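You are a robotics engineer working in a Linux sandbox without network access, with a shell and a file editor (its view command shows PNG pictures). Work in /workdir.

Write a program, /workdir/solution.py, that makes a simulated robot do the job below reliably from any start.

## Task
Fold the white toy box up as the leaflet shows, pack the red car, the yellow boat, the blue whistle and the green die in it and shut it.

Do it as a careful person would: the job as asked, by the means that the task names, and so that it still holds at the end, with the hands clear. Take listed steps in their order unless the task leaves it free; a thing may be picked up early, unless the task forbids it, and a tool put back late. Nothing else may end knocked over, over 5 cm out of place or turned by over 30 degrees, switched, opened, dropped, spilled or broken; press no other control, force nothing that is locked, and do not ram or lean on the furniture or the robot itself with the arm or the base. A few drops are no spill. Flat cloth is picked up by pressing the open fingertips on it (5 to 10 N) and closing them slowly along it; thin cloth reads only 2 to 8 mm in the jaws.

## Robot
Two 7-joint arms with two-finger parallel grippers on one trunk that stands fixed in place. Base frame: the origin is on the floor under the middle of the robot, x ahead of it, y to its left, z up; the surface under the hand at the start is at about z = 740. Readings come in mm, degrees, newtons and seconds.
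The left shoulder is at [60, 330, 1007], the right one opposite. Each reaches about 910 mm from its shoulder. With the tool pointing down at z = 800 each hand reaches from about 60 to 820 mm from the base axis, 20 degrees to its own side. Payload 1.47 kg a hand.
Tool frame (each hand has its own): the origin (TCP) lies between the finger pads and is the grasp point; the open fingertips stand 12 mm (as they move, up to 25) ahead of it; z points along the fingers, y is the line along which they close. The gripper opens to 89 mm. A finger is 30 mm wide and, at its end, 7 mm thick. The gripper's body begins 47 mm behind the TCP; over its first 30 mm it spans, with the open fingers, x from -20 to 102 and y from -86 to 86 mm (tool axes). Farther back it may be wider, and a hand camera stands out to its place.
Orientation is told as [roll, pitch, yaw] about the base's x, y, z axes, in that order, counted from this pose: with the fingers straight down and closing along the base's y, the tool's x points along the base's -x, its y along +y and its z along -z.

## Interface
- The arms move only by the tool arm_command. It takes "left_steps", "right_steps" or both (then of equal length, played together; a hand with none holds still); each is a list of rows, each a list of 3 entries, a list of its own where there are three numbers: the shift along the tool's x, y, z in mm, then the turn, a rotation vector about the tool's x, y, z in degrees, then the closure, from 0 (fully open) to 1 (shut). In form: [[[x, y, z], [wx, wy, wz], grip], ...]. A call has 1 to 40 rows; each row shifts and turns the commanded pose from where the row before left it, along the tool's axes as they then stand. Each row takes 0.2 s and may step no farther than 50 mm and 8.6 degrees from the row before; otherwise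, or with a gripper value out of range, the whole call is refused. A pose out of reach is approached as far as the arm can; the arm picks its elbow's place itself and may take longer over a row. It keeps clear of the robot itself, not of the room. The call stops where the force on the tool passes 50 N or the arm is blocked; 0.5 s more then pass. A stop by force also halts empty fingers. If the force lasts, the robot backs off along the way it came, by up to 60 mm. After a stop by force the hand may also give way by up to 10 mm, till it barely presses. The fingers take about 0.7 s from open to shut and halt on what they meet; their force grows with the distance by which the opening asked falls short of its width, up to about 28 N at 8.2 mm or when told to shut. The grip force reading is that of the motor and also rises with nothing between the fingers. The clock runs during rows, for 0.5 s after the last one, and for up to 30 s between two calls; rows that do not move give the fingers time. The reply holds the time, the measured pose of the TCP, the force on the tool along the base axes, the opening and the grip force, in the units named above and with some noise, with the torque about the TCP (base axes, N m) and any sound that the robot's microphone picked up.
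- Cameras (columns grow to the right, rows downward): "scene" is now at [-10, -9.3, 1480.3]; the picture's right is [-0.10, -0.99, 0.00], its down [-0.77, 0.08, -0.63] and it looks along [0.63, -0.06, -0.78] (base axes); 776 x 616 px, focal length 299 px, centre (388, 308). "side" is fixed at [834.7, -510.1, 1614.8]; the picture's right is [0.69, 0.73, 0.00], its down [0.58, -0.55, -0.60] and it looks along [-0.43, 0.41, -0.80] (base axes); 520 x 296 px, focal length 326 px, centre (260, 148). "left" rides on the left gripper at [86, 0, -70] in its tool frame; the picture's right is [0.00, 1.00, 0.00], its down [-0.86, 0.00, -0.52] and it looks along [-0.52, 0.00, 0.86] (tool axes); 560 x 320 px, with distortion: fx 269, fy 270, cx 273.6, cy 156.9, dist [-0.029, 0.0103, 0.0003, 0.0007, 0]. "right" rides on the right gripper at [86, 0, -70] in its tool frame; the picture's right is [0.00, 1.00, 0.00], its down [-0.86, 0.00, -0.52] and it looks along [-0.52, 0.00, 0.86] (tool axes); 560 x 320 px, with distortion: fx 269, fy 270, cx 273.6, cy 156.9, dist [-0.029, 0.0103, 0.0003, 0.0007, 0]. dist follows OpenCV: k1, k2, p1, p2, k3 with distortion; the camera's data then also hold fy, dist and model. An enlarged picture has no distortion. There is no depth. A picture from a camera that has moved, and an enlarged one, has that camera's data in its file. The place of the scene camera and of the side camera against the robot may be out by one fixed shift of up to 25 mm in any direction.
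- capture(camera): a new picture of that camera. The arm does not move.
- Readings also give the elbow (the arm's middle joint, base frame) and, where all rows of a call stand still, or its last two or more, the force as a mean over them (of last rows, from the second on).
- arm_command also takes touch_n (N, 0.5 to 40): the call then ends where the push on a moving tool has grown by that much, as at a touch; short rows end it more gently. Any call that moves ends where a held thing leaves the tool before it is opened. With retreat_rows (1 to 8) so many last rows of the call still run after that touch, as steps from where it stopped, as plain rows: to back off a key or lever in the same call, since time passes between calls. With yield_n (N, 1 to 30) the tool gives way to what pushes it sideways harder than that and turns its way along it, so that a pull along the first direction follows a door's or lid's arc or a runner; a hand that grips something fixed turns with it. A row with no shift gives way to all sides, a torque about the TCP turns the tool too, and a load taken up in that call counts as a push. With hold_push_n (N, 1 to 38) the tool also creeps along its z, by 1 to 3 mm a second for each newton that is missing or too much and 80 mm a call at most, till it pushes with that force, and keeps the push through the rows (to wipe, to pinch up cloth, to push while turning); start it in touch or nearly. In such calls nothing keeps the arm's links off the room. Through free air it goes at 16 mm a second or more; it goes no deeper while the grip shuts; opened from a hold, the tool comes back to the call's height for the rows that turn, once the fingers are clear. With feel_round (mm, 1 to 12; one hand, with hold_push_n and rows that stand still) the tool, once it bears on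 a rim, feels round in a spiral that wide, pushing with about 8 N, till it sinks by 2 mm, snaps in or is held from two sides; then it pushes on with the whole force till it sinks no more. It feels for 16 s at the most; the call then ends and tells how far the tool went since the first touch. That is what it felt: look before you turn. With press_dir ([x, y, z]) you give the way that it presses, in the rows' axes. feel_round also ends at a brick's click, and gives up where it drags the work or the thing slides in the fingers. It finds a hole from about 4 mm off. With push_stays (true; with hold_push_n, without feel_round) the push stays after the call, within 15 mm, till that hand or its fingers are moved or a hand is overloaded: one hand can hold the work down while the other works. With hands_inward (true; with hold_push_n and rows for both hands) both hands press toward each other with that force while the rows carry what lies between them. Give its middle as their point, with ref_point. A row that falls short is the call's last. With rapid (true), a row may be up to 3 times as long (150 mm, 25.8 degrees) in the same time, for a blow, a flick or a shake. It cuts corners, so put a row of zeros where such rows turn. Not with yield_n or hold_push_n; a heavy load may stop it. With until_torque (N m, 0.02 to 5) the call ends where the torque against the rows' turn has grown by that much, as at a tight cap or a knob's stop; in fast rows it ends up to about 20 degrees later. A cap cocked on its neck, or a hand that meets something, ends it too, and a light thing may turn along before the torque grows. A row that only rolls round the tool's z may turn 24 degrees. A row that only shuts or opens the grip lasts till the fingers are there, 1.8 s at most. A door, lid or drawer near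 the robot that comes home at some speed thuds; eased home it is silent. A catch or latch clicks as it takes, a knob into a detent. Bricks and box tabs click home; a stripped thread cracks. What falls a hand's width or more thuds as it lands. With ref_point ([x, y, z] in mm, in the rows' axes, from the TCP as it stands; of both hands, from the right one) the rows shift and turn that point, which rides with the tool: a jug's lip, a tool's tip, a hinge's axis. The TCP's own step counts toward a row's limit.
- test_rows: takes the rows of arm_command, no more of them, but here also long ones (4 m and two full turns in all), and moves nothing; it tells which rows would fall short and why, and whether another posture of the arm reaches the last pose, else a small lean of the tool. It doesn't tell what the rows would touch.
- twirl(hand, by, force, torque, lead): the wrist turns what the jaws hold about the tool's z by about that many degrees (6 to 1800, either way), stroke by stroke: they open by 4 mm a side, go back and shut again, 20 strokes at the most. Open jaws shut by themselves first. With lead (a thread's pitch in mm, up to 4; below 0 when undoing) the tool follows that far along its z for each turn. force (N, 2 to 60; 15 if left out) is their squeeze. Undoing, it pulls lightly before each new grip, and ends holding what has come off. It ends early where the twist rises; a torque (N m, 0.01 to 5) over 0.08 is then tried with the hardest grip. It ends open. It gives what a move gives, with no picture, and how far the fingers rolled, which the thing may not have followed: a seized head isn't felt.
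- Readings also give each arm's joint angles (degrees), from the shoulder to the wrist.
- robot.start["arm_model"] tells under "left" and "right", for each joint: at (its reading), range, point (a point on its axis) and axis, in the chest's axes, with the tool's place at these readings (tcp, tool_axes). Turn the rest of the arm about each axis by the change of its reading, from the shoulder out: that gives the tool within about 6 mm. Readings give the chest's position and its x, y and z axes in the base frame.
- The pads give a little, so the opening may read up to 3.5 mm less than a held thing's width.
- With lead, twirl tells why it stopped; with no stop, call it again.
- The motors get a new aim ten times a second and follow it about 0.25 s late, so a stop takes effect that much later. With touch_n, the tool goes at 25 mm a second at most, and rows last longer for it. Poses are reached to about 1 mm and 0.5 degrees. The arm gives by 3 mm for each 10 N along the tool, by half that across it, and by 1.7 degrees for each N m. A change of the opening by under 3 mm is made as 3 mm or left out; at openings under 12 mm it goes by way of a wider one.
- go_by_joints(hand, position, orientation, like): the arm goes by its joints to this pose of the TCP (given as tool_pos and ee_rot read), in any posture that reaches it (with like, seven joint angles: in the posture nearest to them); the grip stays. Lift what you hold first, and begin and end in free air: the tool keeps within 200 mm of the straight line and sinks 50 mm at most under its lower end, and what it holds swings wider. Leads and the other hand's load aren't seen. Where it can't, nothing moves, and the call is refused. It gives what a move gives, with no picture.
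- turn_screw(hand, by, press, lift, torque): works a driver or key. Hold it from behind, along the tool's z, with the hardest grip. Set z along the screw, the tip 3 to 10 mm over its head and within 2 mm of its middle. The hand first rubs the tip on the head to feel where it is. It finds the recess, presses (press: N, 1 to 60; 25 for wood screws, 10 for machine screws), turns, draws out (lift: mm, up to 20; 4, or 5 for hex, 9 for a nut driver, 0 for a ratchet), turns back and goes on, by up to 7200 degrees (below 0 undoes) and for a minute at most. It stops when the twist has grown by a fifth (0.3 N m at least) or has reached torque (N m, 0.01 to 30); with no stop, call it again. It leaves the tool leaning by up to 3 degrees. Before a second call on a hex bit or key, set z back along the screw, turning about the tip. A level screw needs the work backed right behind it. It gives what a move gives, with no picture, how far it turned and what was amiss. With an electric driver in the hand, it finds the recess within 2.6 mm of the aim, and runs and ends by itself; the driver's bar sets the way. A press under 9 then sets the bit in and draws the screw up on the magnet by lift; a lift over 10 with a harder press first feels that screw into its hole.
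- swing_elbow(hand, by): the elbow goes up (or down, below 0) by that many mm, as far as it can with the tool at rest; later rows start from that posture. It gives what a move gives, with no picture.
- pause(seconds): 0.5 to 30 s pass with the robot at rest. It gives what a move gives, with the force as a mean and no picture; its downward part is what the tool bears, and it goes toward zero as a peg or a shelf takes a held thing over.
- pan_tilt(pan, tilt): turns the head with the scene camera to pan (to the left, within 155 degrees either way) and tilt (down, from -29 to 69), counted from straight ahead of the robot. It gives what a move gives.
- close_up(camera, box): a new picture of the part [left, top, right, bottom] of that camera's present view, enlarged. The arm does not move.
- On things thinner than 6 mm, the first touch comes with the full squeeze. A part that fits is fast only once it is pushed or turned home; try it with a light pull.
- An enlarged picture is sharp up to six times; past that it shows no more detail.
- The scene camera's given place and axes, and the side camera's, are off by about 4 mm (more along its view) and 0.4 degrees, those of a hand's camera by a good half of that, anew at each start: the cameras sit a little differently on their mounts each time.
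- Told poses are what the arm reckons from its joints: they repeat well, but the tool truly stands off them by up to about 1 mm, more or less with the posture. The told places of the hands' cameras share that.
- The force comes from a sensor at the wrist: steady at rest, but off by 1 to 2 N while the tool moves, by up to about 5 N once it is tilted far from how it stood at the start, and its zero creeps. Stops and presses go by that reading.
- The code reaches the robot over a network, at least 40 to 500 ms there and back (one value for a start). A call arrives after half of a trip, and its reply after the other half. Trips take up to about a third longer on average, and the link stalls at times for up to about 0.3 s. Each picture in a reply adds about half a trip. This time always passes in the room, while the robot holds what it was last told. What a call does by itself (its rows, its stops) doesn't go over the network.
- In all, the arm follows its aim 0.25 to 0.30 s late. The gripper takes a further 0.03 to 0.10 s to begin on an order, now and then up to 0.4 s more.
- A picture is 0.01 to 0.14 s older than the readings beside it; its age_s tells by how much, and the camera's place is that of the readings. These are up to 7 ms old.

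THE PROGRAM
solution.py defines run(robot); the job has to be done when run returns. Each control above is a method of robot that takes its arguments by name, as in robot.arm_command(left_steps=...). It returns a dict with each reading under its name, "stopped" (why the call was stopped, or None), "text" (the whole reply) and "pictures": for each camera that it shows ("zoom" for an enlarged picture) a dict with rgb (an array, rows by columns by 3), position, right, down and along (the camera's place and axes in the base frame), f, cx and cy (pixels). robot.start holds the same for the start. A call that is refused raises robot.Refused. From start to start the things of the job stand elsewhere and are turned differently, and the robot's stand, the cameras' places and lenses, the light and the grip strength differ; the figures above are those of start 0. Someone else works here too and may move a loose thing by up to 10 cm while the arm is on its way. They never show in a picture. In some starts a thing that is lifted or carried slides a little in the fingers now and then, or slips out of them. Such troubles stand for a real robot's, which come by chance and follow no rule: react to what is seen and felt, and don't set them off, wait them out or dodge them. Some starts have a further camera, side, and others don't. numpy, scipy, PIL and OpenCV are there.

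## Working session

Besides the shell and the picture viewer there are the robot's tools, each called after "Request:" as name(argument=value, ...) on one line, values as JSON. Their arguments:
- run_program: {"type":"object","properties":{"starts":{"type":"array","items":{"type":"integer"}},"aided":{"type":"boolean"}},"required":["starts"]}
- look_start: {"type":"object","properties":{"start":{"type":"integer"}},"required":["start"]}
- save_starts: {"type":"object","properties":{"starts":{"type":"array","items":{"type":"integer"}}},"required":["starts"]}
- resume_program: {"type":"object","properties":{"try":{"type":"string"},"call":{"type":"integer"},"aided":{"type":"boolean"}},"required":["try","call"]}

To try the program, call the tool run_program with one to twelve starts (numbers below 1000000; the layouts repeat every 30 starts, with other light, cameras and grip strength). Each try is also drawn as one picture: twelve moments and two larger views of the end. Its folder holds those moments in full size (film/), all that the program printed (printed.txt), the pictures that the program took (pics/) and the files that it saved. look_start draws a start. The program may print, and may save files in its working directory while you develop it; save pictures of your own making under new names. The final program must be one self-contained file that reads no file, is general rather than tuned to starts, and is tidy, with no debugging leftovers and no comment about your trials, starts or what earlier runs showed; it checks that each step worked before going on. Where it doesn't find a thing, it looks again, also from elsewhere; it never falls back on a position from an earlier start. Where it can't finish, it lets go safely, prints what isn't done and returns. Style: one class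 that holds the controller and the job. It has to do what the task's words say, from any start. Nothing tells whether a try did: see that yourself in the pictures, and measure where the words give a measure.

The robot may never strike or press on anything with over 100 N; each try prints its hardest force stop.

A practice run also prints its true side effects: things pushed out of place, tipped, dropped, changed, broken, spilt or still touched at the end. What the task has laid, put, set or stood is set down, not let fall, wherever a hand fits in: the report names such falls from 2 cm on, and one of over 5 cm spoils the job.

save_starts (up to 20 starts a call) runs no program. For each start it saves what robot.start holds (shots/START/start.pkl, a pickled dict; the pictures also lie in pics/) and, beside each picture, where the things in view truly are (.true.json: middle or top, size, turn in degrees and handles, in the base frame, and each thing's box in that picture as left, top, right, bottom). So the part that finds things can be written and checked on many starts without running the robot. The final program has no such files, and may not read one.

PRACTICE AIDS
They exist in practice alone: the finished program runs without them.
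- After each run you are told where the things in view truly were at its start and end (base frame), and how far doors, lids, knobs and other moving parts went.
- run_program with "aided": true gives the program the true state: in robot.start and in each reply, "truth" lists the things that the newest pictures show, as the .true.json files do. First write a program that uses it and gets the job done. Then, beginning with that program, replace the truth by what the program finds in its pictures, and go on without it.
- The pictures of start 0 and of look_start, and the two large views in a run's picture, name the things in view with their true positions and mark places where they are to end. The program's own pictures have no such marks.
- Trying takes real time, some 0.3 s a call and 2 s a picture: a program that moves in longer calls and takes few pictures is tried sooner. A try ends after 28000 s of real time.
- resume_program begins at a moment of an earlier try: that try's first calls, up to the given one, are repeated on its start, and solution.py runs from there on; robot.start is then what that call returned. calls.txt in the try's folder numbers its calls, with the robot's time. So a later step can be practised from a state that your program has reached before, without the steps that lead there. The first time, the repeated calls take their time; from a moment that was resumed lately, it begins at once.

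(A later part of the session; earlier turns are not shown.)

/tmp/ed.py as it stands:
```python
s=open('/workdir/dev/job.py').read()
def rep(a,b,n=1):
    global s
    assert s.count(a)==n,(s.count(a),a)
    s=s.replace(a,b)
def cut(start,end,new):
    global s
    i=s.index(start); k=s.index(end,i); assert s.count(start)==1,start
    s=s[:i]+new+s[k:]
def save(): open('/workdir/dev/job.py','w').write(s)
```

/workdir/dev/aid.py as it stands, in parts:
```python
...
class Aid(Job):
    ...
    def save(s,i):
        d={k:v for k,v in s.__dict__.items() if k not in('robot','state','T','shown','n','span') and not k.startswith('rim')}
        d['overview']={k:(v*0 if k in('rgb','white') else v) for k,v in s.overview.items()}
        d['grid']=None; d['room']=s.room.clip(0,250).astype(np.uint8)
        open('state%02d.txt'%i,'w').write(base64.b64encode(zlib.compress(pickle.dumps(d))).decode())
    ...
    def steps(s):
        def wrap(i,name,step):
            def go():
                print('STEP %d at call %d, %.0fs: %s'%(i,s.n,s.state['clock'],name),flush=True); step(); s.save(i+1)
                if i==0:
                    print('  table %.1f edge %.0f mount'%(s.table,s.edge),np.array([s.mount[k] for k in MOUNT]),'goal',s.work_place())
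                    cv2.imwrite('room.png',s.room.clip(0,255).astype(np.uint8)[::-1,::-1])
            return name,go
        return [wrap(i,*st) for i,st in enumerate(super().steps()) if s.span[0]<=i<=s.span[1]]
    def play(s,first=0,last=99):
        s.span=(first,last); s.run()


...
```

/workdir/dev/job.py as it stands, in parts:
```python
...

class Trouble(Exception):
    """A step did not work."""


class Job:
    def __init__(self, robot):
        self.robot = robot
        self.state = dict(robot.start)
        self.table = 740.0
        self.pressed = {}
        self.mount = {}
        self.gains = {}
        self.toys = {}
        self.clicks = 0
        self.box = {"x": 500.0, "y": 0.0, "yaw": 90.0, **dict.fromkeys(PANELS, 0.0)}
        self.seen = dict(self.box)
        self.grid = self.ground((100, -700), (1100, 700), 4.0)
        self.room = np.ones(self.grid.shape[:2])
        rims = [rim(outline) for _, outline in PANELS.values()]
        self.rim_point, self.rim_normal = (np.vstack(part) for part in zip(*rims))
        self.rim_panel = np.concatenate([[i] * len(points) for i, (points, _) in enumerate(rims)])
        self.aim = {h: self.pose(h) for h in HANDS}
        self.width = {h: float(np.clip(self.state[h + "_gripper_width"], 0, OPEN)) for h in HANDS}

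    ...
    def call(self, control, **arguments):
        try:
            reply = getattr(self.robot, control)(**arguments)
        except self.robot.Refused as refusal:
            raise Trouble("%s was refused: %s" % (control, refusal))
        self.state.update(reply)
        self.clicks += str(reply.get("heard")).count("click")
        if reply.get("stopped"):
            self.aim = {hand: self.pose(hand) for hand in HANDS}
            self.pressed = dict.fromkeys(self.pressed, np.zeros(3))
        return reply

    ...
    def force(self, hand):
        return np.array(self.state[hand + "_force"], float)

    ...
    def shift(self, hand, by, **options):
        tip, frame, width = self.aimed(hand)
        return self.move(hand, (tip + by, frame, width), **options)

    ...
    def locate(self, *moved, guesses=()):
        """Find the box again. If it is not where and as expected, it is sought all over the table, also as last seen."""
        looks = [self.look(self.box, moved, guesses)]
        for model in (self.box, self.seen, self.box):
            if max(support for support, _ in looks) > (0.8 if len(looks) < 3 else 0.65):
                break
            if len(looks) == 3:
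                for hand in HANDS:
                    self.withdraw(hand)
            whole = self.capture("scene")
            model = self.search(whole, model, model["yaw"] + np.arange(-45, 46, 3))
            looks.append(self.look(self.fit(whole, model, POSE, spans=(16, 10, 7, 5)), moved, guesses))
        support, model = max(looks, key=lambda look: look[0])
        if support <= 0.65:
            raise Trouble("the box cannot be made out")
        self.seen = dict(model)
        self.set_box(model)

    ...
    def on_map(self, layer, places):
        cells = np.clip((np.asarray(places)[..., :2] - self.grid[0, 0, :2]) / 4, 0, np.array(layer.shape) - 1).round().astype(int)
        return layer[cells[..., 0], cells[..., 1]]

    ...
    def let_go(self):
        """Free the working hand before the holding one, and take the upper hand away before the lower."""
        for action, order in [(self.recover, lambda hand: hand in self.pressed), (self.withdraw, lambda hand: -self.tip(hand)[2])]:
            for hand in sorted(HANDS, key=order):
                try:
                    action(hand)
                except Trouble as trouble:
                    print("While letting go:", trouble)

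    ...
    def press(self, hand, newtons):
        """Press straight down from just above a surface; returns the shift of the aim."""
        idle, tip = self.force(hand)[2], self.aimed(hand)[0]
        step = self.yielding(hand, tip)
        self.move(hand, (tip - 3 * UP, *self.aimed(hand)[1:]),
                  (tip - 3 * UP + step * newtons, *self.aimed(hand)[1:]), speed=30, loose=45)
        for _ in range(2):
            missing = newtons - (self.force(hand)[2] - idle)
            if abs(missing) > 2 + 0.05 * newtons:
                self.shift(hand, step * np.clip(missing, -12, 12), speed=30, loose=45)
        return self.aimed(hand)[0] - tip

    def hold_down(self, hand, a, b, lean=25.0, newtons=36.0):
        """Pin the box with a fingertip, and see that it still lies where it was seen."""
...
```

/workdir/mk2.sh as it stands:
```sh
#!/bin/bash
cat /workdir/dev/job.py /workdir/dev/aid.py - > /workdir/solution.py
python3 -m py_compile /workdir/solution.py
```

```bash
cd /workdir && python3 - <<'EOF'
exec(open('/tmp/ed.py').read())
rep('''class Trouble(Exception):
    """A step did not work."""


class Job:
''','''class Job:
    """Folds, packs and shuts the box. A step that goes wrong raises RuntimeError, and is looked at and tried again."""

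''')
s=s.replace('raise Trouble(','raise RuntimeError(').replace('except Trouble as','except RuntimeError as')
assert 'Trouble' not in s
rep('''        self.table = 740.0
''','''        self.table = 740.0
        self.edge = 0.0
''')
rep('''        if support <= 0.65:
            raise RuntimeError("the box cannot be made out")
''','''        if support <= 0.65 or self.on_map(self.room, [model["x"], model["y"]]) < 1:
            raise RuntimeError("the box cannot be made out")
        if model["x"] < self.edge + 45:
            raise RuntimeError("the box is too near the table's edge to be worked on")
''')
rep('''                self.shift(hand, step * np.clip(missing, -12, 12), speed=30, loose=45)
''','''                self.shift(hand, step * np.clip(missing, -12, 12), speed=30, loose=45)
        if self.force(hand)[2] - idle < 0.5 * newtons - 3:
            raise RuntimeError("the finger finds nothing to press on")
''')
rep('''            except RuntimeError as trouble:
                print("Could not''','''            except Exception as trouble:
                print("Could not''')
save()
a=open('/workdir/dev/aid.py').read()
a=a.replace("print('STEP %d at call %d, %.0fs: %s'%(i,s.n,s.state['clock'],name),flush=True); step(); s.save(i+1)","""print('STEP %d at call %d, %.0fs: %s'%(i,s.n,s.state['clock'],name),flush=True)
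                try: step()
                except RuntimeError: raise
                except Exception:
                    import traceback; print('Error',traceback.format_exc()[-600:]); raise
                s.save(i+1)""")
open('/workdir/dev/aid.py','w').write(a)
EOF
./mk2.sh <<'EOF'
def body(j): j.play()
EOF
cp dev/job.py dev/job_073.py
```

```text
(no output)
```

Request:
run_program(starts=[14,16,18,43,47,40,42,34,39,31,35,49], aided=true)

```text
start 14: the program ran to its end; ended at 1297 s after 751 calls; force stops 0; side effects: none; picture: runs/073_start14/film.png
truly, at the start (base frame, mm): white toy box middle [615.0, 82.0, 741.0], turned 179.0 degrees; red car middle [703.0, 464.0, 749.0], turned -144.0 degrees; white toy box inside top [615.0, 81.0, 742.0], turned 179.0 degrees; yellow boat middle [824.0, -263.0, 750.0], turned -36.0 degrees; blue whistle middle [528.0, -275.0, 748.0], turned -16.0 degrees; green die middle [608.0, 404.0, 750.0], turned 45.0 degrees; white toy box right lid wing middle [509.0, -113.0, 741.0], turned to 0.0 degrees (shut 90.0, open 0.0); white toy box right back ear middle [501.0, -14.0, 741.0], turned to 0.0 degrees (shut 90.0, open 0.0); white toy box lid middle [611.0, -111.0, 741.0], turned to 0.0 degrees (shut 90.0, open 0.0); white toy box lid flap middle [610.0, -201.0, 741.0], turned to 0.0 degrees (shut 90.0, open 0.0); white toy box back wall middle [613.0, -16.0, 741.0], turned to -0.0 degrees (shut 90.0, open 0.0); white toy box right side middle [502.0, 84.0, 741.0], turned to -0.0 degrees (shut 90.0, open 0.0); white toy box right front ear middle [504.0, 183.0, 741.0], turned to -0.0 degrees (shut 90.0, open 0.0); white toy box left lid wing middle [714.0, -116.0, 741.0], turned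 to 0.0 degrees (shut 90.0, open 0.0); white toy box left back ear middle [725.0, -17.0, 741.0], turned to 0.0 degrees (shut 90.0, open 0.0); white toy box wall top middle [617.0, 208.0, 741.0], turned to -0.0 degrees (shut 90.0, open 0.0)
truly, at the end (base frame, mm): white toy box middle [567.0, 49.0, 741.0], turned -180.0 degrees; red car middle [741.0, 585.0, 749.0], turned 179.0 degrees; white toy box inside top [567.0, 48.0, 742.0], turned -180.0 degrees; yellow boat middle [824.0, -263.0, 750.0], turned -36.0 degrees; blue whistle middle [501.0, -336.0, 748.0], turned -10.0 degrees; green die middle [608.0, 404.0, 750.0], turned 45.0 degrees; white toy box lid flap middle [568.0, -168.0, 870.0], turned to 80.7 degrees (shut 90.0, open 0.0); white toy box right lid wing middle [486.0, -113.0, 829.0], turned to 91.6 degrees (shut 90.0, open 0.0); white toy box lid middle [568.0, -121.0, 811.0], turned to -0.7 degrees (shut 90.0, open 0.0); white toy box right front ear middle [509.0, 119.0, 767.0], turned to 89.6 degrees (shut 90.0, open 0.0); white toy box wall top middle [566.0, 119.0, 793.0], turned to 89.9 degrees (shut 90.0, open 0.0); white toy box front wall middle [566.0, 122.0, 767.0], turned to 89.5 degrees (shut 90.0, open 0.0); white toy box inner wall middle [566.0, 116.0, 767.0], turned to 89.3 degrees (shut 90.0, open 0.0); white toy box left lid wing middle [650.0, -112.0, 829.0], turned to 90.7 degrees (shut 90.0, open 0.0); white axle pin middle [603.0, -490.0, 759.0], turned 0.0 degrees; white toy box right side middle [481.0, 48.0, 767.0], turned to 89.8 degrees (shut 90.0, open 0.0)
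truly, parts that move: white toy box right lid wing turns from 90 (shut) to 0 (open) degrees: 0 at the start, -0.1 to 154.6 on the way, 91.6 at the end; white toy box right back ear turns from 90 (shut) to 0 (open) degrees: 0 at the start, -23 to 152.3 on the way, 86.8 at the end; white toy box lid turns from 90 (shut) to 0 (open) degrees: 0 at the start, -0.7 to 1.4 on the way, -0.7 at the end; white toy box lid flap turns from 90 (shut) to 0 (open) degrees: 0 at the start, 0 to 137.7 on the way, 80.7 at the end; white toy box back wall turns from 90 (shut) to 0 (open) degrees: -0 at the start, -1.1 to 90.2 on the way, 35.7 at the end; white toy box right side turns from 90 (shut) to 0 (open) degrees: -0 at the start, -0 to 147.3 on the way, 89.8 at the end; white toy box right front ear turns from 90 (shut) to 0 (open) degrees: -0 at the start, -23 to 152.1 on the way, 89.6 at the end; white toy box left lid wing turns from 90 (shut) to 0 (open) degrees: 0 at the start, 0 to 153.7 on the way, 90.7 at the end
Not done: pack the red car; pack the yellow boat; pack the blue whistle; pack the green die; see that all toys are still in the box; shut the lid
ANGLES Rs=89.8 Ls=89.2 fw=89.5 top=89.9 in=89.3 bw=35.7 lid=-0.7 flap=80.7 Lw=90.7 Rw=91.6 Lfe=89.6 Rfe=89.6 Lbe=86.2 Rbe=86.8

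start 16: the program ran to its end; ended at 1408 s after 661 calls; force stops 0; side effects: none; picture: runs/073_start16/film.png
truly, at the start (base frame, mm): white toy box middle [612.0, 48.0, 741.0], turned 177.0 degrees; red car middle [690.0, 305.0, 749.0], turned 59.0 degrees; white toy box inside top [612.0, 47.0, 742.0], turned 177.0 degrees; yellow boat middle [521.0, -322.0, 750.0], turned 27.0 degrees; blue whistle middle [411.0, 7.0, 748.0], turned 69.0 degrees; green die middle [428.0, 402.0, 750.0], turned 22.0 degrees; white toy box right back ear middle [496.0, -44.0, 741.0], turned to 0.0 degrees (shut 90.0, open 0.0); white toy box right lid wing middle [500.0, -143.0, 741.0], turned to 0.0 degrees (shut 90.0, open 0.0); white toy box lid middle [603.0, -144.0, 741.0], turned to 0.0 degrees (shut 90.0, open 0.0); white toy box back wall middle [607.0, -50.0, 741.0], turned to -0.0 degrees (shut 90.0, open 0.0); white toy box right front ear middle [505.0, 152.0, 741.0], turned to -0.0 degrees (shut 90.0, open 0.0); white toy box right side middle [500.0, 54.0, 741.0], turned to -0.0 degrees (shut 90.0, open 0.0); white toy box inner wall middle [619.0, 203.0, 741.0], turned to -0.0 degrees (shut 90.0, open 0.0); white toy box lid flap middle [598.0, -234.0, 741.0], turned to 0.0 degrees (shut 90.0, open 0.0); white toy box wall top middle [618.0, 175.0, 741.0], turned to -0.0 degrees (shut 90.0, open 0.0); white toy box front wall middle [617.0, 146.0, 741.0], turned to -0.0 degrees (shut 90.0, open 0.0)
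truly, at the end (base frame, mm): white toy box middle [517.0, -302.0, 741.0], turned -178.0 degrees; red car middle [549.0, -261.0, 751.0], turned 92.0 degrees; white toy box inside top [517.0, -303.0, 742.0], turned -178.0 degrees; yellow boat middle [480.0, -265.0, 752.0], turned -88.0 degrees; blue whistle middle [552.0, -314.0, 750.0], turned 76.0 degrees; green die middle [484.0, -319.0, 752.0], turned 3.0 degrees; white toy box lid flap middle [515.0, -254.0, 889.0], turned to 8.7 degrees (shut 90.0, open 0.0); white toy box right lid wing middle [435.0, -314.0, 822.0], turned to 90.8 degrees (shut 90.0, open 0.0); white toy box lid middle [517.0, -327.0, 835.0], turned to 58.1 degrees (shut 90.0, open 0.0); white toy box right side middle [431.0, -305.0, 767.0], turned to 90.0 degrees (shut 90.0, open 0.0); white toy box wall top middle [514.0, -232.0, 793.0], turned to 88.2 degrees (shut 90.0, open 0.0); white toy box right back ear middle [460.0, -374.0, 767.0], turned to 89.3 degrees (shut 90.0, open 0.0); white toy box right front ear middle [458.0, -234.0, 767.0], turned to 89.6 degrees (shut 90.0, open 0.0); white toy box left lid wing middle [599.0, -309.0, 822.0], turned to 89.8 degrees (shut 90.0, open 0.0); white toy box back wall middle [519.0, -377.0, 767.0], turned to 83.3 degrees (shut 90.0, open 0.0); white toy box inner wall middle [515.0, -235.0, 768.0], turned to 91.0 degrees (shut 90.0, open 0.0)
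truly, parts that move: white toy box right back ear turns from 90 (shut) to 0 (open) degrees: 0 at the start, -24.3 to 153.7 on the way, 89.3 at the end; white toy box right lid wing turns from 90 (shut) to 0 (open) degrees: 0 at the start, 0 to 154.3 on the way, 90.8 at the end; white toy box lid turns from 90 (shut) to 0 (open) degrees: 0 at the start, -0.8 to 93 on the way, 58.1 at the end; white toy box back wall turns from 90 (shut) to 0 (open) degrees: -0 at the start, -0.9 to 90.5 on the way, 83.3 at the end; white toy box right front ear turns from 90 (shut) to 0 (open) degrees: -0 at the start, -24.4 to 150 on the way, 89.6 at the end; white toy box right side turns from 90 (shut) to 0 (open) degrees: -0 at the start, -0 to 147.8 on the way, 90 at the end; white toy box inner wall turns from 90 (shut) to 0 (open) degrees: -0 at the start, -0 to 131.8 on the way, 91 at the end; white toy box lid flap turns from 90 (shut) to 0 (open) degrees: 0 at the start, -53.3 to 138.9 on the way, 8.7 at the end
Not done: shut the lid
ANGLES Rs=90.0 Ls=89.3 fw=89.5 top=88.2 in=91.0 bw=83.3 lid=58.1 flap=8.7 Lw=89.8 Rw=90.8 Lfe=89.6 Rfe=89.6 Lbe=89.2 Rbe=89.3

start 18: the program ran to its end; ended at 1038 s after 539 calls; force stops 0; side effects: none; picture: runs/073_start18/film.png
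truly, at the start (base frame, mm): white toy box middle [642.0, 101.0, 741.0], turned 158.0 degrees; red car middle [711.0, 370.0, 749.0], turned 82.0 degrees; white toy box inside top [642.0, 100.0, 742.0], turned 158.0 degrees; yellow boat middle [514.0, -292.0, 750.0], turned 115.0 degrees; blue whistle middle [622.0, -399.0, 748.0], turned -19.0 degrees; green die middle [520.0, 342.0, 750.0], turned 163.0 degrees; white toy box right side middle [538.0, 143.0, 741.0], turned to -0.0 degrees (shut 90.0, open 0.0); white toy box right front ear middle [576.0, 234.0, 741.0], turned to -0.0 degrees (shut 90.0, open 0.0); white toy box right back ear middle [502.0, 52.0, 741.0], turned to 0.0 degrees (shut 90.0, open 0.0); white toy box lid flap middle [536.0, -162.0, 741.0], turned to 0.0 degrees (shut 90.0, open 0.0); white toy box right lid wing middle [473.0, -43.0, 741.0], turned to 0.0 degrees (shut 90.0, open 0.0); white toy box front wall middle [679.0, 192.0, 741.0], turned to -0.0 degrees (shut 90.0, open 0.0); white toy box lid middle [570.0, -78.0, 741.0], turned to 0.0 degrees (shut 90.0, open 0.0); white toy box back wall middle [605.0, 10.0, 741.0], turned to -0.0 degrees (shut 90.0, open 0.0); white toy box wall top middle [690.0, 218.0, 741.0], turned to -0.0 degrees (shut 90.0, open 0.0); white toy box inner wall middle [700.0, 244.0, 741.0], turned to -0.0 degrees (shut 90.0, open 0.0)
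truly, at the end (base frame, mm): white toy box middle [511.0, 40.0, 741.0], turned 180.0 degrees; red car middle [544.0, 70.0, 751.0], turned 89.0 degrees; white toy box inside top [511.0, 39.0, 742.0], turned 180.0 degrees; yellow boat middle [478.0, 69.0, 752.0], turned 86.0 degrees; blue whistle middle [549.0, 12.0, 750.0], turned 63.0 degrees; green die middle [479.0, 7.0, 752.0], turned -91.0 degrees; white toy box wall top middle [512.0, 110.0, 793.0], turned to 89.9 degrees (shut 90.0, open 0.0); white toy box right front ear middle [455.0, 110.0, 767.0], turned to 89.6 degrees (shut 90.0, open 0.0); white toy box front wall middle [512.0, 112.0, 767.0], turned to 89.5 degrees (shut 90.0, open 0.0); white toy box lid flap middle [512.0, 104.0, 771.0], turned to 87.5 degrees (shut 90.0, open 0.0); white toy box inner wall middle [512.0, 107.0, 767.0], turned to 89.3 degrees (shut 90.0, open 0.0); white toy box left front ear middle [569.0, 109.0, 767.0], turned to 89.6 degrees (shut 90.0, open 0.0); white toy box right lid wing middle [429.0, 38.0, 773.0], turned to 91.4 degrees (shut 90.0, open 0.0); white toy box right side middle [425.0, 40.0, 767.0], turned to 89.9 degrees (shut 90.0, open 0.0); white toy box lid middle [511.0, 34.0, 793.0], turned to 92.3 degrees (shut 90.0, open 0.0); white toy box right back ear middle [453.0, -30.0, 767.0], turned to 89.6 degrees (shut 90.0, open 0.0)
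truly, parts that move: white toy box right side turns from 90 (shut) to 0 (open) degrees: -0 at the start, -0 to 146.9 on the way, 89.9 at the end; white toy box right front ear turns from 90 (shut) to 0 (open) degrees: -0 at the start, -21.9 to 153 on the way, 89.6 at the end; white toy box right back ear turns from 90 (shut) to 0 (open) degrees: 0 at the start, -21.9 to 153.7 on the way, 89.6 at the end; white toy box lid flap turns from 90 (shut) to 0 (open) degrees: 0 at the start, 0 to 137.7 on the way, 87.5 at the end; white toy box right lid wing turns from 90 (shut) to 0 (open) degrees: 0 at the start, -0.3 to 154.2 on the way, 91.4 at the end; white toy box front wall turns from 90 (shut) to 0 (open) degrees: -0 at the start, -0.1 to 91 on the way, 89.5 at the end; white toy box lid turns from 90 (shut) to 0 (open) degrees: 0 at the start, -0.8 to 92.3 on the way, 92.3 at the end; white toy box back wall turns from 90 (shut) to 0 (open) degrees: -0 at the start, -1.6 to 90.5 on the way, 86.9 at the end
The box is folded, packed and shut.
ANGLES Rs=89.9 Ls=89.2 fw=89.5 top=89.9 in=89.3 bw=86.9 lid=92.3 flap=87.5 Lw=91.3 Rw=91.4 Lfe=89.6 Rfe=89.6 Lbe=89.0 Rbe=89.6

start 43: the program ran to its end; ended at 896 s after 510 calls; force stops 0; side effects: none; picture: runs/073_start43/film.png
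truly, at the start (base frame, mm): white toy box middle [416.0, -34.0, 741.0], turned -160.0 degrees; red car middle [420.0, 374.0, 749.0], turned -160.0 degrees; white toy box inside top [416.0, -35.0, 742.0], turned -160.0 degrees; yellow boat middle [664.0, -239.0, 750.0], turned -44.0 degrees; blue whistle middle [324.0, -376.0, 748.0], turned -75.0 degrees; green die middle [499.0, 242.0, 750.0], turned -19.0 degrees; leaflet middle [706.0, 38.0, 873.0], turned -93.0 degrees; white toy box back wall middle [450.0, -127.0, 741.0], turned to -0.0 degrees (shut 90.0, open 0.0); white toy box left front ear middle [487.0, 97.0, 741.0], turned to -0.0 degrees (shut 90.0, open 0.0); white toy box lid middle [482.0, -215.0, 741.0], turned to 0.0 degrees (shut 90.0, open 0.0); white toy box right back ear middle [345.0, -164.0, 741.0], turned to 0.0 degrees (shut 90.0, open 0.0); white toy box right lid wing middle [387.0, -254.0, 741.0], turned to 0.0 degrees (shut 90.0, open 0.0); white toy box left back ear middle [554.0, -88.0, 741.0], turned to 0.0 degrees (shut 90.0, open 0.0); white toy box left lid wing middle [580.0, -183.0, 741.0], turned to 0.0 degrees (shut 90.0, open 0.0); white toy box right side middle [311.0, -73.0, 741.0], turned to -0.0 degrees (shut 90.0, open 0.0); white toy box lid flap middle [513.0, -300.0, 741.0], turned to 0.0 degrees (shut 90.0, open 0.0)
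truly, at the end (base frame, mm): white toy box middle [382.0, 61.0, 741.0], turned -178.0 degrees; red car middle [413.0, 87.0, 751.0], turned -88.0 degrees; white toy box inside top [382.0, 60.0, 742.0], turned -178.0 degrees; yellow boat middle [350.0, 84.0, 752.0], turned -87.0 degrees; blue whistle middle [411.0, 28.0, 750.0], turned -119.0 degrees; green die middle [354.0, 24.0, 752.0], turned 3.0 degrees; white toy box wall top middle [379.0, 131.0, 793.0], turned to 89.4 degrees (shut 90.0, open 0.0); white toy box front wall middle [379.0, 134.0, 767.0], turned to 89.5 degrees (shut 90.0, open 0.0); white toy box left front ear middle [436.0, 133.0, 767.0], turned to 89.6 degrees (shut 90.0, open 0.0); white toy box lid flap middle [380.0, 125.0, 770.0], turned to 87.1 degrees (shut 90.0, open 0.0); white toy box inner wall middle [380.0, 128.0, 767.0], turned to 89.8 degrees (shut 90.0, open 0.0); white toy box right front ear middle [323.0, 129.0, 767.0], turned to 89.6 degrees (shut 90.0, open 0.0); white axle pin middle [401.0, -540.0, 759.0], turned 180.0 degrees; white toy box lid middle [382.0, 56.0, 792.0], turned to 92.7 degrees (shut 90.0, open 0.0); white axle pin middle [353.0, -540.0, 759.0], turned 0.0 degrees; white axle pin middle [449.0, -540.0, 759.0], turned 180.0 degrees
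truly, parts that move: white toy box back wall turns from 90 (shut) to 0 (open) degrees: -0 at the start, -1 to 90.5 on the way, 89.3 at the end; white toy box left front ear turns from 90 (shut) to 0 (open) degrees: -0 at the start, -22.2 to 152.9 on the way, 89.6 at the end; white toy box lid turns from 90 (shut) to 0 (open) degrees: 0 at the start, -0.7 to 92.7 on the way, 92.7 at the end; white toy box right back ear turns from 90 (shut) to 0 (open) degrees: 0 at the start, -27.7 to 152.3 on the way, 87.2 at the end; white toy box right lid wing turns from 90 (shut) to 0 (open) degrees: 0 at the start, 0 to 153.2 on the way, 90.5 at the end; white toy box left back ear turns from 90 (shut) to 0 (open) degrees: 0 at the start, -22.2 to 153.5 on the way, 86.2 at the end; white toy box left lid wing turns from 90 (shut) to 0 (open) degrees: 0 at the start, 0 to 152.7 on the way, 90.3 at the end; white toy box right side turns from 90 (shut) to 0 (open) degrees: -0 at the start, -0 to 149.4 on the way, 90.2 at the end
The box is folded, packed and shut.
ANGLES Rs=90.2 Ls=89.2 fw=89.5 top=89.4 in=89.8 bw=89.3 lid=92.7 flap=87.1 Lw=90.3 Rw=90.5 Lfe=89.6 Rfe=89.6 Lbe=86.2 Rbe=87.2

start 47: the program ran to its end; ended at 917 s after 525 calls; force stops 0; side effects: none; picture: runs/073_start47/film.png
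truly, at the start (base frame, mm): white toy box middle [554.0, -29.0, 741.0], turned 10.0 degrees; red car middle [594.0, 323.0, 749.0], turned 152.0 degrees; white toy box inside top [554.0, -28.0, 742.0], turned 10.0 degrees; yellow boat middle [559.0, -297.0, 750.0], turned -81.0 degrees; blue whistle middle [484.0, -306.0, 748.0], turned 146.0 degrees; green die middle [680.0, 380.0, 750.0], turned -37.0 degrees; white toy box left front ear middle [462.0, -146.0, 741.0], turned to -0.0 degrees (shut 90.0, open 0.0); white toy box inner wall middle [582.0, -181.0, 741.0], turned to -0.0 degrees (shut 90.0, open 0.0); white toy box wall top middle [577.0, -153.0, 741.0], turned to -0.0 degrees (shut 90.0, open 0.0); white toy box front wall middle [572.0, -125.0, 741.0], turned to -0.0 degrees (shut 90.0, open 0.0); white toy box left side middle [444.0, -49.0, 741.0], turned to 0.0 degrees (shut 90.0, open 0.0); white toy box right front ear middle [682.0, -106.0, 741.0], turned to -0.0 degrees (shut 90.0, open 0.0); white toy box left lid wing middle [419.0, 146.0, 741.0], turned to 0.0 degrees (shut 90.0, open 0.0); white toy box left back ear middle [427.0, 47.0, 741.0], turned to 0.0 degrees (shut 90.0, open 0.0); white toy box lid middle [520.0, 161.0, 741.0], turned to 0.0 degrees (shut 90.0, open 0.0); white toy box right side middle [665.0, -9.0, 741.0], turned to -0.0 degrees (shut 90.0, open 0.0)
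truly, at the end (base frame, mm): white toy box middle [514.0, -8.0, 741.0], turned -4.0 degrees; red car middle [541.0, -39.0, 751.0], turned -90.0 degrees; white toy box inside top [514.0, -7.0, 742.0], turned -4.0 degrees; yellow boat middle [480.0, -32.0, 752.0], turned -88.0 degrees; blue whistle middle [547.0, 25.0, 750.0], turned 87.0 degrees; green die middle [482.0, 33.0, 752.0], turned -1.0 degrees; white toy box wall top middle [509.0, -78.0, 793.0], turned to 89.6 degrees (shut 90.0, open 0.0); white toy box left front ear middle [453.0, -74.0, 767.0], turned to 89.6 degrees (shut 90.0, open 0.0); white toy box left back ear middle [460.0, 65.0, 767.0], turned to 89.5 degrees (shut 90.0, open 0.0); white toy box front wall middle [509.0, -80.0, 767.0], turned to 89.5 degrees (shut 90.0, open 0.0); white toy box inner wall middle [510.0, -75.0, 767.0], turned to 89.6 degrees (shut 90.0, open 0.0); white toy box lid flap middle [510.0, -72.0, 770.0], turned to 87.1 degrees (shut 90.0, open 0.0); white toy box back wall middle [518.0, 65.0, 767.0], turned to 87.7 degrees (shut 90.0, open 0.0); white toy box right front ear middle [566.0, -81.0, 767.0], turned to 89.6 degrees (shut 90.0, open 0.0); white toy box right back ear middle [576.0, 58.0, 767.0], turned to 89.5 degrees (shut 90.0, open 0.0); white toy box left lid wing middle [432.0, -1.0, 772.0], turned to 91.5 degrees (shut 90.0, open 0.0)
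truly, parts that move: white toy box left front ear turns from 90 (shut) to 0 (open) degrees: -0 at the start, -23.6 to 151.5 on the way, 89.6 at the end; white toy box inner wall turns from 90 (shut) to 0 (open) degrees: -0 at the start, -0.1 to 129.3 on the way, 89.6 at the end; white toy box wall top turns from 90 (shut) to 0 (open) degrees: -0 at the start, -0 to 90.7 on the way, 89.6 at the end; white toy box front wall turns from 90 (shut) to 0 (open) degrees: -0 at the start, -0.1 to 91 on the way, 89.5 at the end; white toy box left side turns from 90 (shut) to 0 (open) degrees: 0 at the start, -0.2 to 147.5 on the way, 90 at the end; white toy box right front ear turns from 90 (shut) to 0 (open) degrees: -0 at the start, -18.1 to 151.2 on the way, 89.6 at the end; white toy box left lid wing turns from 90 (shut) to 0 (open) degrees: 0 at the start, -0.1 to 154.6 on the way, 91.5 at the end; white toy box left back ear turns from 90 (shut) to 0 (open) degrees: 0 at the start, -23.6 to 151.7 on the way, 89.5 at the end
The box is folded, packed and shut.
ANGLES Rs=89.4 Ls=90.0 fw=89.5 top=89.6 in=89.6 bw=87.7 lid=92.8 flap=87.1 Lw=91.5 Rw=92.2 Lfe=89.6 Rfe=89.6 Lbe=89.5 Rbe=89.5

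start 40: the program ran to its end; ended at 1159 s after 573 calls; force stops 1, the hardest at 50 N; side effects: none; picture: runs/073_start40/film.png
truly, at the start (base frame, mm): white toy box middle [590.0, 180.0, 741.0], turned 151.0 degrees; red car middle [652.0, 471.0, 749.0], turned -91.0 degrees; white toy box inside top [589.0, 179.0, 742.0], turned 151.0 degrees; yellow boat middle [560.0, -195.0, 750.0], turned -119.0 degrees; blue whistle middle [704.0, -267.0, 748.0], turned 70.0 degrees; green die middle [581.0, 395.0, 750.0], turned 11.0 degrees; white toy box lid flap middle [451.0, -67.0, 741.0], turned to 0.0 degrees (shut 90.0, open 0.0); white toy box right front ear middle [541.0, 321.0, 741.0], turned to -0.0 degrees (shut 90.0, open 0.0); white toy box lid middle [495.0, 12.0, 741.0], turned to 0.0 degrees (shut 90.0, open 0.0); white toy box right side middle [492.0, 235.0, 741.0], turned to -0.0 degrees (shut 90.0, open 0.0); white toy box left lid wing middle [583.0, -41.0, 741.0], turned to 0.0 degrees (shut 90.0, open 0.0); white toy box right lid wing middle [404.0, 59.0, 741.0], turned to 0.0 degrees (shut 90.0, open 0.0); white toy box front wall middle [638.0, 266.0, 741.0], turned to -0.0 degrees (shut 90.0, open 0.0); white toy box wall top middle [652.0, 291.0, 741.0], turned to -0.0 degrees (shut 90.0, open 0.0); white toy box right back ear middle [445.0, 150.0, 741.0], turned to 0.0 degrees (shut 90.0, open 0.0); white toy box back wall middle [542.0, 94.0, 741.0], turned to -0.0 degrees (shut 90.0, open 0.0)
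truly, at the end (base frame, mm): white toy box middle [511.0, 57.0, 741.0], turned -177.0 degrees; red car middle [652.0, 471.0, 749.0], turned -91.0 degrees; white toy box inside top [511.0, 55.0, 742.0], turned -177.0 degrees; yellow boat middle [723.0, -187.0, 750.0], turned -118.0 degrees; blue whistle middle [704.0, -267.0, 748.0], turned 70.0 degrees; green die middle [556.0, 455.0, 750.0], turned 14.0 degrees; white toy box wall top middle [508.0, 127.0, 793.0], turned to 91.5 degrees (shut 90.0, open 0.0); white toy box lid flap middle [524.0, -226.0, 741.0], turned to 0.1 degrees (shut 90.0, open 0.0); white toy box right front ear middle [451.0, 124.0, 767.0], turned to 89.6 degrees (shut 90.0, open 0.0); white toy box right lid wing middle [417.0, -144.0, 741.0], turned to 0.5 degrees (shut 90.0, open 0.0); white toy box front wall middle [508.0, 129.0, 767.0], turned to 89.5 degrees (shut 90.0, open 0.0); white toy box inner wall middle [508.0, 124.0, 767.0], turned to 87.7 degrees (shut 90.0, open 0.0); white axle pin middle [553.0, -489.0, 759.0], turned 0.0 degrees; white toy box lid middle [520.0, -136.0, 741.0], turned to 0.1 degrees (shut 90.0, open 0.0); white toy box left front ear middle [565.0, 129.0, 767.0], turned to 89.6 degrees (shut 90.0, open 0.0); yellow felt plug middle [472.0, -545.0, 753.0], turned -90.0 degrees
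truly, parts that move: white toy box lid flap turns from 90 (shut) to 0 (open) degrees: 0 at the start, 0 to 0.1 on the way, 0.1 at the end; white toy box right front ear turns from 90 (shut) to 0 (open) degrees: -0 at the start, -24.4 to 151.7 on the way, 89.6 at the end; white toy box lid turns from 90 (shut) to 0 (open) degrees: 0 at the start, -0.4 to 0.2 on the way, 0.1 at the end; white toy box right side turns from 90 (shut) to 0 (open) degrees: -0 at the start, -0 to 147.8 on the way, 89.5 at the end; white toy box left lid wing turns from 90 (shut) to 0 (open) degrees: 0 at the start, 0 to 0.2 on the way, 0.2 at the end; white toy box right lid wing turns from 90 (shut) to 0 (open) degrees: 0 at the start, 0 to 0.5 on the way, 0.5 at the end; white toy box front wall turns from 90 (shut) to 0 (open) degrees: -0 at the start, -0.1 to 90.8 on the way, 89.5 at the end; white toy box wall top turns from 90 (shut) to 0 (open) degrees: -0 at the start, -2.8 to 92.8 on the way, 91.5 at the end
Not done: fold and lock the front wall; fold up the back wall and lid; fold the lid's flap; fold the near wing; fold the far wing; stand the box on its floor; pack the red car; pack the yellow boat; pack the blue whistle; pack the green die; see that all toys are still in the box; shut the lid
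ANGLES Rs=89.5 Ls=89.5 fw=89.5 top=91.5 in=87.7 bw=-0.1 lid=0.1 flap=0.1 Lw=0.2 Rw=0.5 Lfe=89.6 Rfe=89.6 Lbe=89.8 Rbe=89.7

start 42: the program ran to its end; ended at 884 s after 517 calls; force stops 0; side effects: none; picture: runs/073_start42/film.png
truly, at the start (base frame, mm): white toy box middle [553.0, 47.0, 741.0], turned -171.0 degrees; red car middle [541.0, 370.0, 749.0], turned 126.0 degrees; white toy box inside top [553.0, 46.0, 742.0], turned -171.0 degrees; yellow boat middle [698.0, -386.0, 750.0], turned 34.0 degrees; blue whistle middle [650.0, -324.0, 748.0], turned 177.0 degrees; green die middle [518.0, 260.0, 750.0], turned 82.0 degrees; white toy box right lid wing middle [481.0, -163.0, 741.0], turned to 0.0 degrees (shut 90.0, open 0.0); white toy box right front ear middle [428.0, 128.0, 741.0], turned to -0.0 degrees (shut 90.0, open 0.0); white toy box right back ear middle [458.0, -66.0, 741.0], turned to 0.0 degrees (shut 90.0, open 0.0); white toy box inner wall middle [530.0, 200.0, 741.0], turned to -0.0 degrees (shut 90.0, open 0.0); white toy box wall top middle [534.0, 172.0, 741.0], turned to -0.0 degrees (shut 90.0, open 0.0); white toy box lid middle [582.0, -144.0, 741.0], turned to 0.0 degrees (shut 90.0, open 0.0); white toy box front wall middle [538.0, 144.0, 741.0], turned to -0.0 degrees (shut 90.0, open 0.0); white toy box lid flap middle [596.0, -233.0, 741.0], turned to 0.0 degrees (shut 90.0, open 0.0); white toy box right side middle [442.0, 30.0, 741.0], turned to -0.0 degrees (shut 90.0, open 0.0); white toy box back wall middle [568.0, -50.0, 741.0], turned to -0.0 degrees (shut 90.0, open 0.0)
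truly, at the end (base frame, mm): white toy box middle [513.0, 65.0, 741.0], turned 179.0 degrees; red car middle [545.0, 91.0, 751.0], turned 88.0 degrees; white toy box inside top [513.0, 64.0, 742.0], turned 179.0 degrees; yellow boat middle [480.0, 87.0, 752.0], turned -96.0 degrees; blue whistle middle [542.0, 36.0, 750.0], turned 81.0 degrees; green die middle [481.0, 33.0, 752.0], turned 178.0 degrees; white toy box wall top middle [514.0, 135.0, 793.0], turned to 94.3 degrees (shut 90.0, open 0.0); white toy box right front ear middle [457.0, 136.0, 767.0], turned to 89.6 degrees (shut 90.0, open 0.0); white toy box front wall middle [514.0, 138.0, 767.0], turned to 89.5 degrees (shut 90.0, open 0.0); white toy box inner wall middle [514.0, 133.0, 767.0], turned to 84.9 degrees (shut 90.0, open 0.0); white toy box lid flap middle [514.0, 129.0, 768.0], turned to 86.2 degrees (shut 90.0, open 0.0); white toy box left front ear middle [571.0, 135.0, 767.0], turned to 89.6 degrees (shut 90.0, open 0.0); white toy box right lid wing middle [431.0, 64.0, 771.0], turned to 91.0 degrees (shut 90.0, open 0.0); white toy box right side middle [427.0, 66.0, 767.0], turned to 89.8 degrees (shut 90.0, open 0.0); white toy box lid middle [513.0, 60.0, 791.0], turned to 93.7 degrees (shut 90.0, open 0.0); white axle pin middle [553.0, -540.0, 759.0], turned 0.0 degrees
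truly, parts that move: white toy box right lid wing turns from 90 (shut) to 0 (open) degrees: 0 at the start, -0.2 to 154.1 on the way, 91 at the end; white toy box right front ear turns from 90 (shut) to 0 (open) degrees: -0 at the start, -25.5 to 152 on the way, 89.6 at the end; white toy box right back ear turns from 90 (shut) to 0 (open) degrees: 0 at the start, -25.5 to 153.7 on the way, 86.9 at the end; white toy box inner wall turns from 90 (shut) to 0 (open) degrees: -0 at the start, -0 to 133.8 on the way, 84.9 at the end; white toy box wall top turns from 90 (shut) to 0 (open) degrees: -0 at the start, -2.9 to 95.5 on the way, 94.3 at the end; white toy box lid turns from 90 (shut) to 0 (open) degrees: 0 at the start, -0.6 to 93.7 on the way, 93.7 at the end; white toy box front wall turns from 90 (shut) to 0 (open) degrees: -0 at the start, -0.1 to 90.8 on the way, 89.5 at the end; white toy box lid flap turns from 90 (shut) to 0 (open) degrees: 0 at the start, 0 to 138.7 on the way, 86.2 at the end
The box is folded, packed and shut.
ANGLES Rs=89.8 Ls=89.6 fw=89.5 top=94.3 in=84.9 bw=88.5 lid=93.7 flap=86.2 Lw=91.0 Rw=91.0 Lfe=89.6 Rfe=89.6 Lbe=86.7 Rbe=86.9

start 34: the program ran to its end; ended at 895 s after 539 calls; force stops 0; side effects: none; picture: runs/073_start34/film.png
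truly, at the start (base frame, mm): white toy box middle [528.0, -16.0, 741.0], turned -5.0 degrees; red car middle [402.0, 342.0, 749.0], turned -80.0 degrees; white toy box inside top [528.0, -15.0, 742.0], turned -5.0 degrees; yellow boat middle [594.0, -256.0, 750.0], turned -21.0 degrees; blue whistle middle [733.0, -248.0, 748.0], turned 135.0 degrees; green die middle [527.0, 325.0, 750.0], turned -95.0 degrees; white toy box left lid wing middle [443.0, 189.0, 741.0], turned to 0.0 degrees (shut 90.0, open 0.0); white toy box left back ear middle [425.0, 91.0, 741.0], turned to 0.0 degrees (shut 90.0, open 0.0); white toy box left front ear middle [407.0, -104.0, 741.0], turned to -0.0 degrees (shut 90.0, open 0.0); white toy box lid middle [545.0, 176.0, 741.0], turned to 0.0 degrees (shut 90.0, open 0.0); white toy box back wall middle [536.0, 82.0, 741.0], turned to -0.0 degrees (shut 90.0, open 0.0); white toy box left side middle [416.0, -6.0, 741.0], turned to -0.0 degrees (shut 90.0, open 0.0); white toy box lid flap middle [553.0, 266.0, 741.0], turned to 0.0 degrees (shut 90.0, open 0.0); white toy box front wall middle [519.0, -114.0, 741.0], turned to -0.0 degrees (shut 90.0, open 0.0); white toy box wall top middle [516.0, -142.0, 741.0], turned to -0.0 degrees (shut 90.0, open 0.0); white toy box inner wall middle [513.0, -170.0, 741.0], turned to -0.0 degrees (shut 90.0, open 0.0)
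truly, at the end (base frame, mm): white toy box middle [483.0, -54.0, 741.0], turned 1.0 degrees; red car middle [516.0, -79.0, 751.0], turned -89.0 degrees; white toy box inside top [483.0, -52.0, 742.0], turned 1.0 degrees; yellow boat middle [452.0, -78.0, 752.0], turned -91.0 degrees; blue whistle middle [520.0, -19.0, 750.0], turned 62.0 degrees; green die middle [451.0, -14.0, 752.0], turned 1.0 degrees; white toy box wall top middle [485.0, -124.0, 793.0], turned to 89.4 degrees (shut 90.0, open 0.0); white toy box left front ear middle [428.0, -125.0, 766.0], turned to 89.6 degrees (shut 90.0, open 0.0); white toy box front wall middle [485.0, -126.0, 767.0], turned to 89.5 degrees (shut 90.0, open 0.0); white toy box lid flap middle [484.0, -117.0, 771.0], turned to 87.6 degrees (shut 90.0, open 0.0); white toy box inner wall middle [485.0, -121.0, 767.0], turned to 89.8 degrees (shut 90.0, open 0.0); white axle pin middle [503.0, -490.0, 759.0], turned 0.0 degrees; white toy box right front ear middle [542.0, -122.0, 767.0], turned to 89.6 degrees (shut 90.0, open 0.0); white axle pin middle [551.0, -490.0, 759.0], turned 180.0 degrees; yellow felt plug middle [422.0, -545.0, 753.0], turned -90.0 degrees; white toy box lid middle [483.0, -48.0, 793.0], turned to 92.3 degrees (shut 90.0, open 0.0)
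truly, parts that move: white toy box left lid wing turns from 90 (shut) to 0 (open) degrees: 0 at the start, 0 to 154.4 on the way, 91.5 at the end; white toy box left back ear turns from 90 (shut) to 0 (open) degrees: 0 at the start, -25 to 152.4 on the way, 89.8 at the end; white toy box left front ear turns from 90 (shut) to 0 (open) degrees: -0 at the start, -25.1 to 151.2 on the way, 89.6 at the end; white toy box lid turns from 90 (shut) to 0 (open) degrees: 0 at the start, -0.7 to 92.3 on the way, 92.3 at the end; white toy box back wall turns from 90 (shut) to 0 (open) degrees: -0 at the start, -1 to 90.5 on the way, 86.8 at the end; white toy box left side turns from 90 (shut) to 0 (open) degrees: -0 at the start, -0 to 148 on the way, 91 at the end; white toy box lid flap turns from 90 (shut) to 0 (open) degrees: 0 at the start, 0 to 136.3 on the way, 87.6 at the end; white toy box front wall turns from 90 (shut) to 0 (open) degrees: -0 at the start, -0.1 to 90.9 on the way, 89.5 at the end
The box is folded, packed and shut.
ANGLES Rs=89.4 Ls=91.0 fw=89.5 top=89.4 in=89.8 bw=86.8 lid=92.3 flap=87.6 Lw=91.5 Rw=91.4 Lfe=89.6 Rfe=89.6 Lbe=89.8 Rbe=89.0

start 39: the program ran to its end; ended at 1180 s after 668 calls; force stops 0; side effects: none; picture: runs/073_start39/film.png
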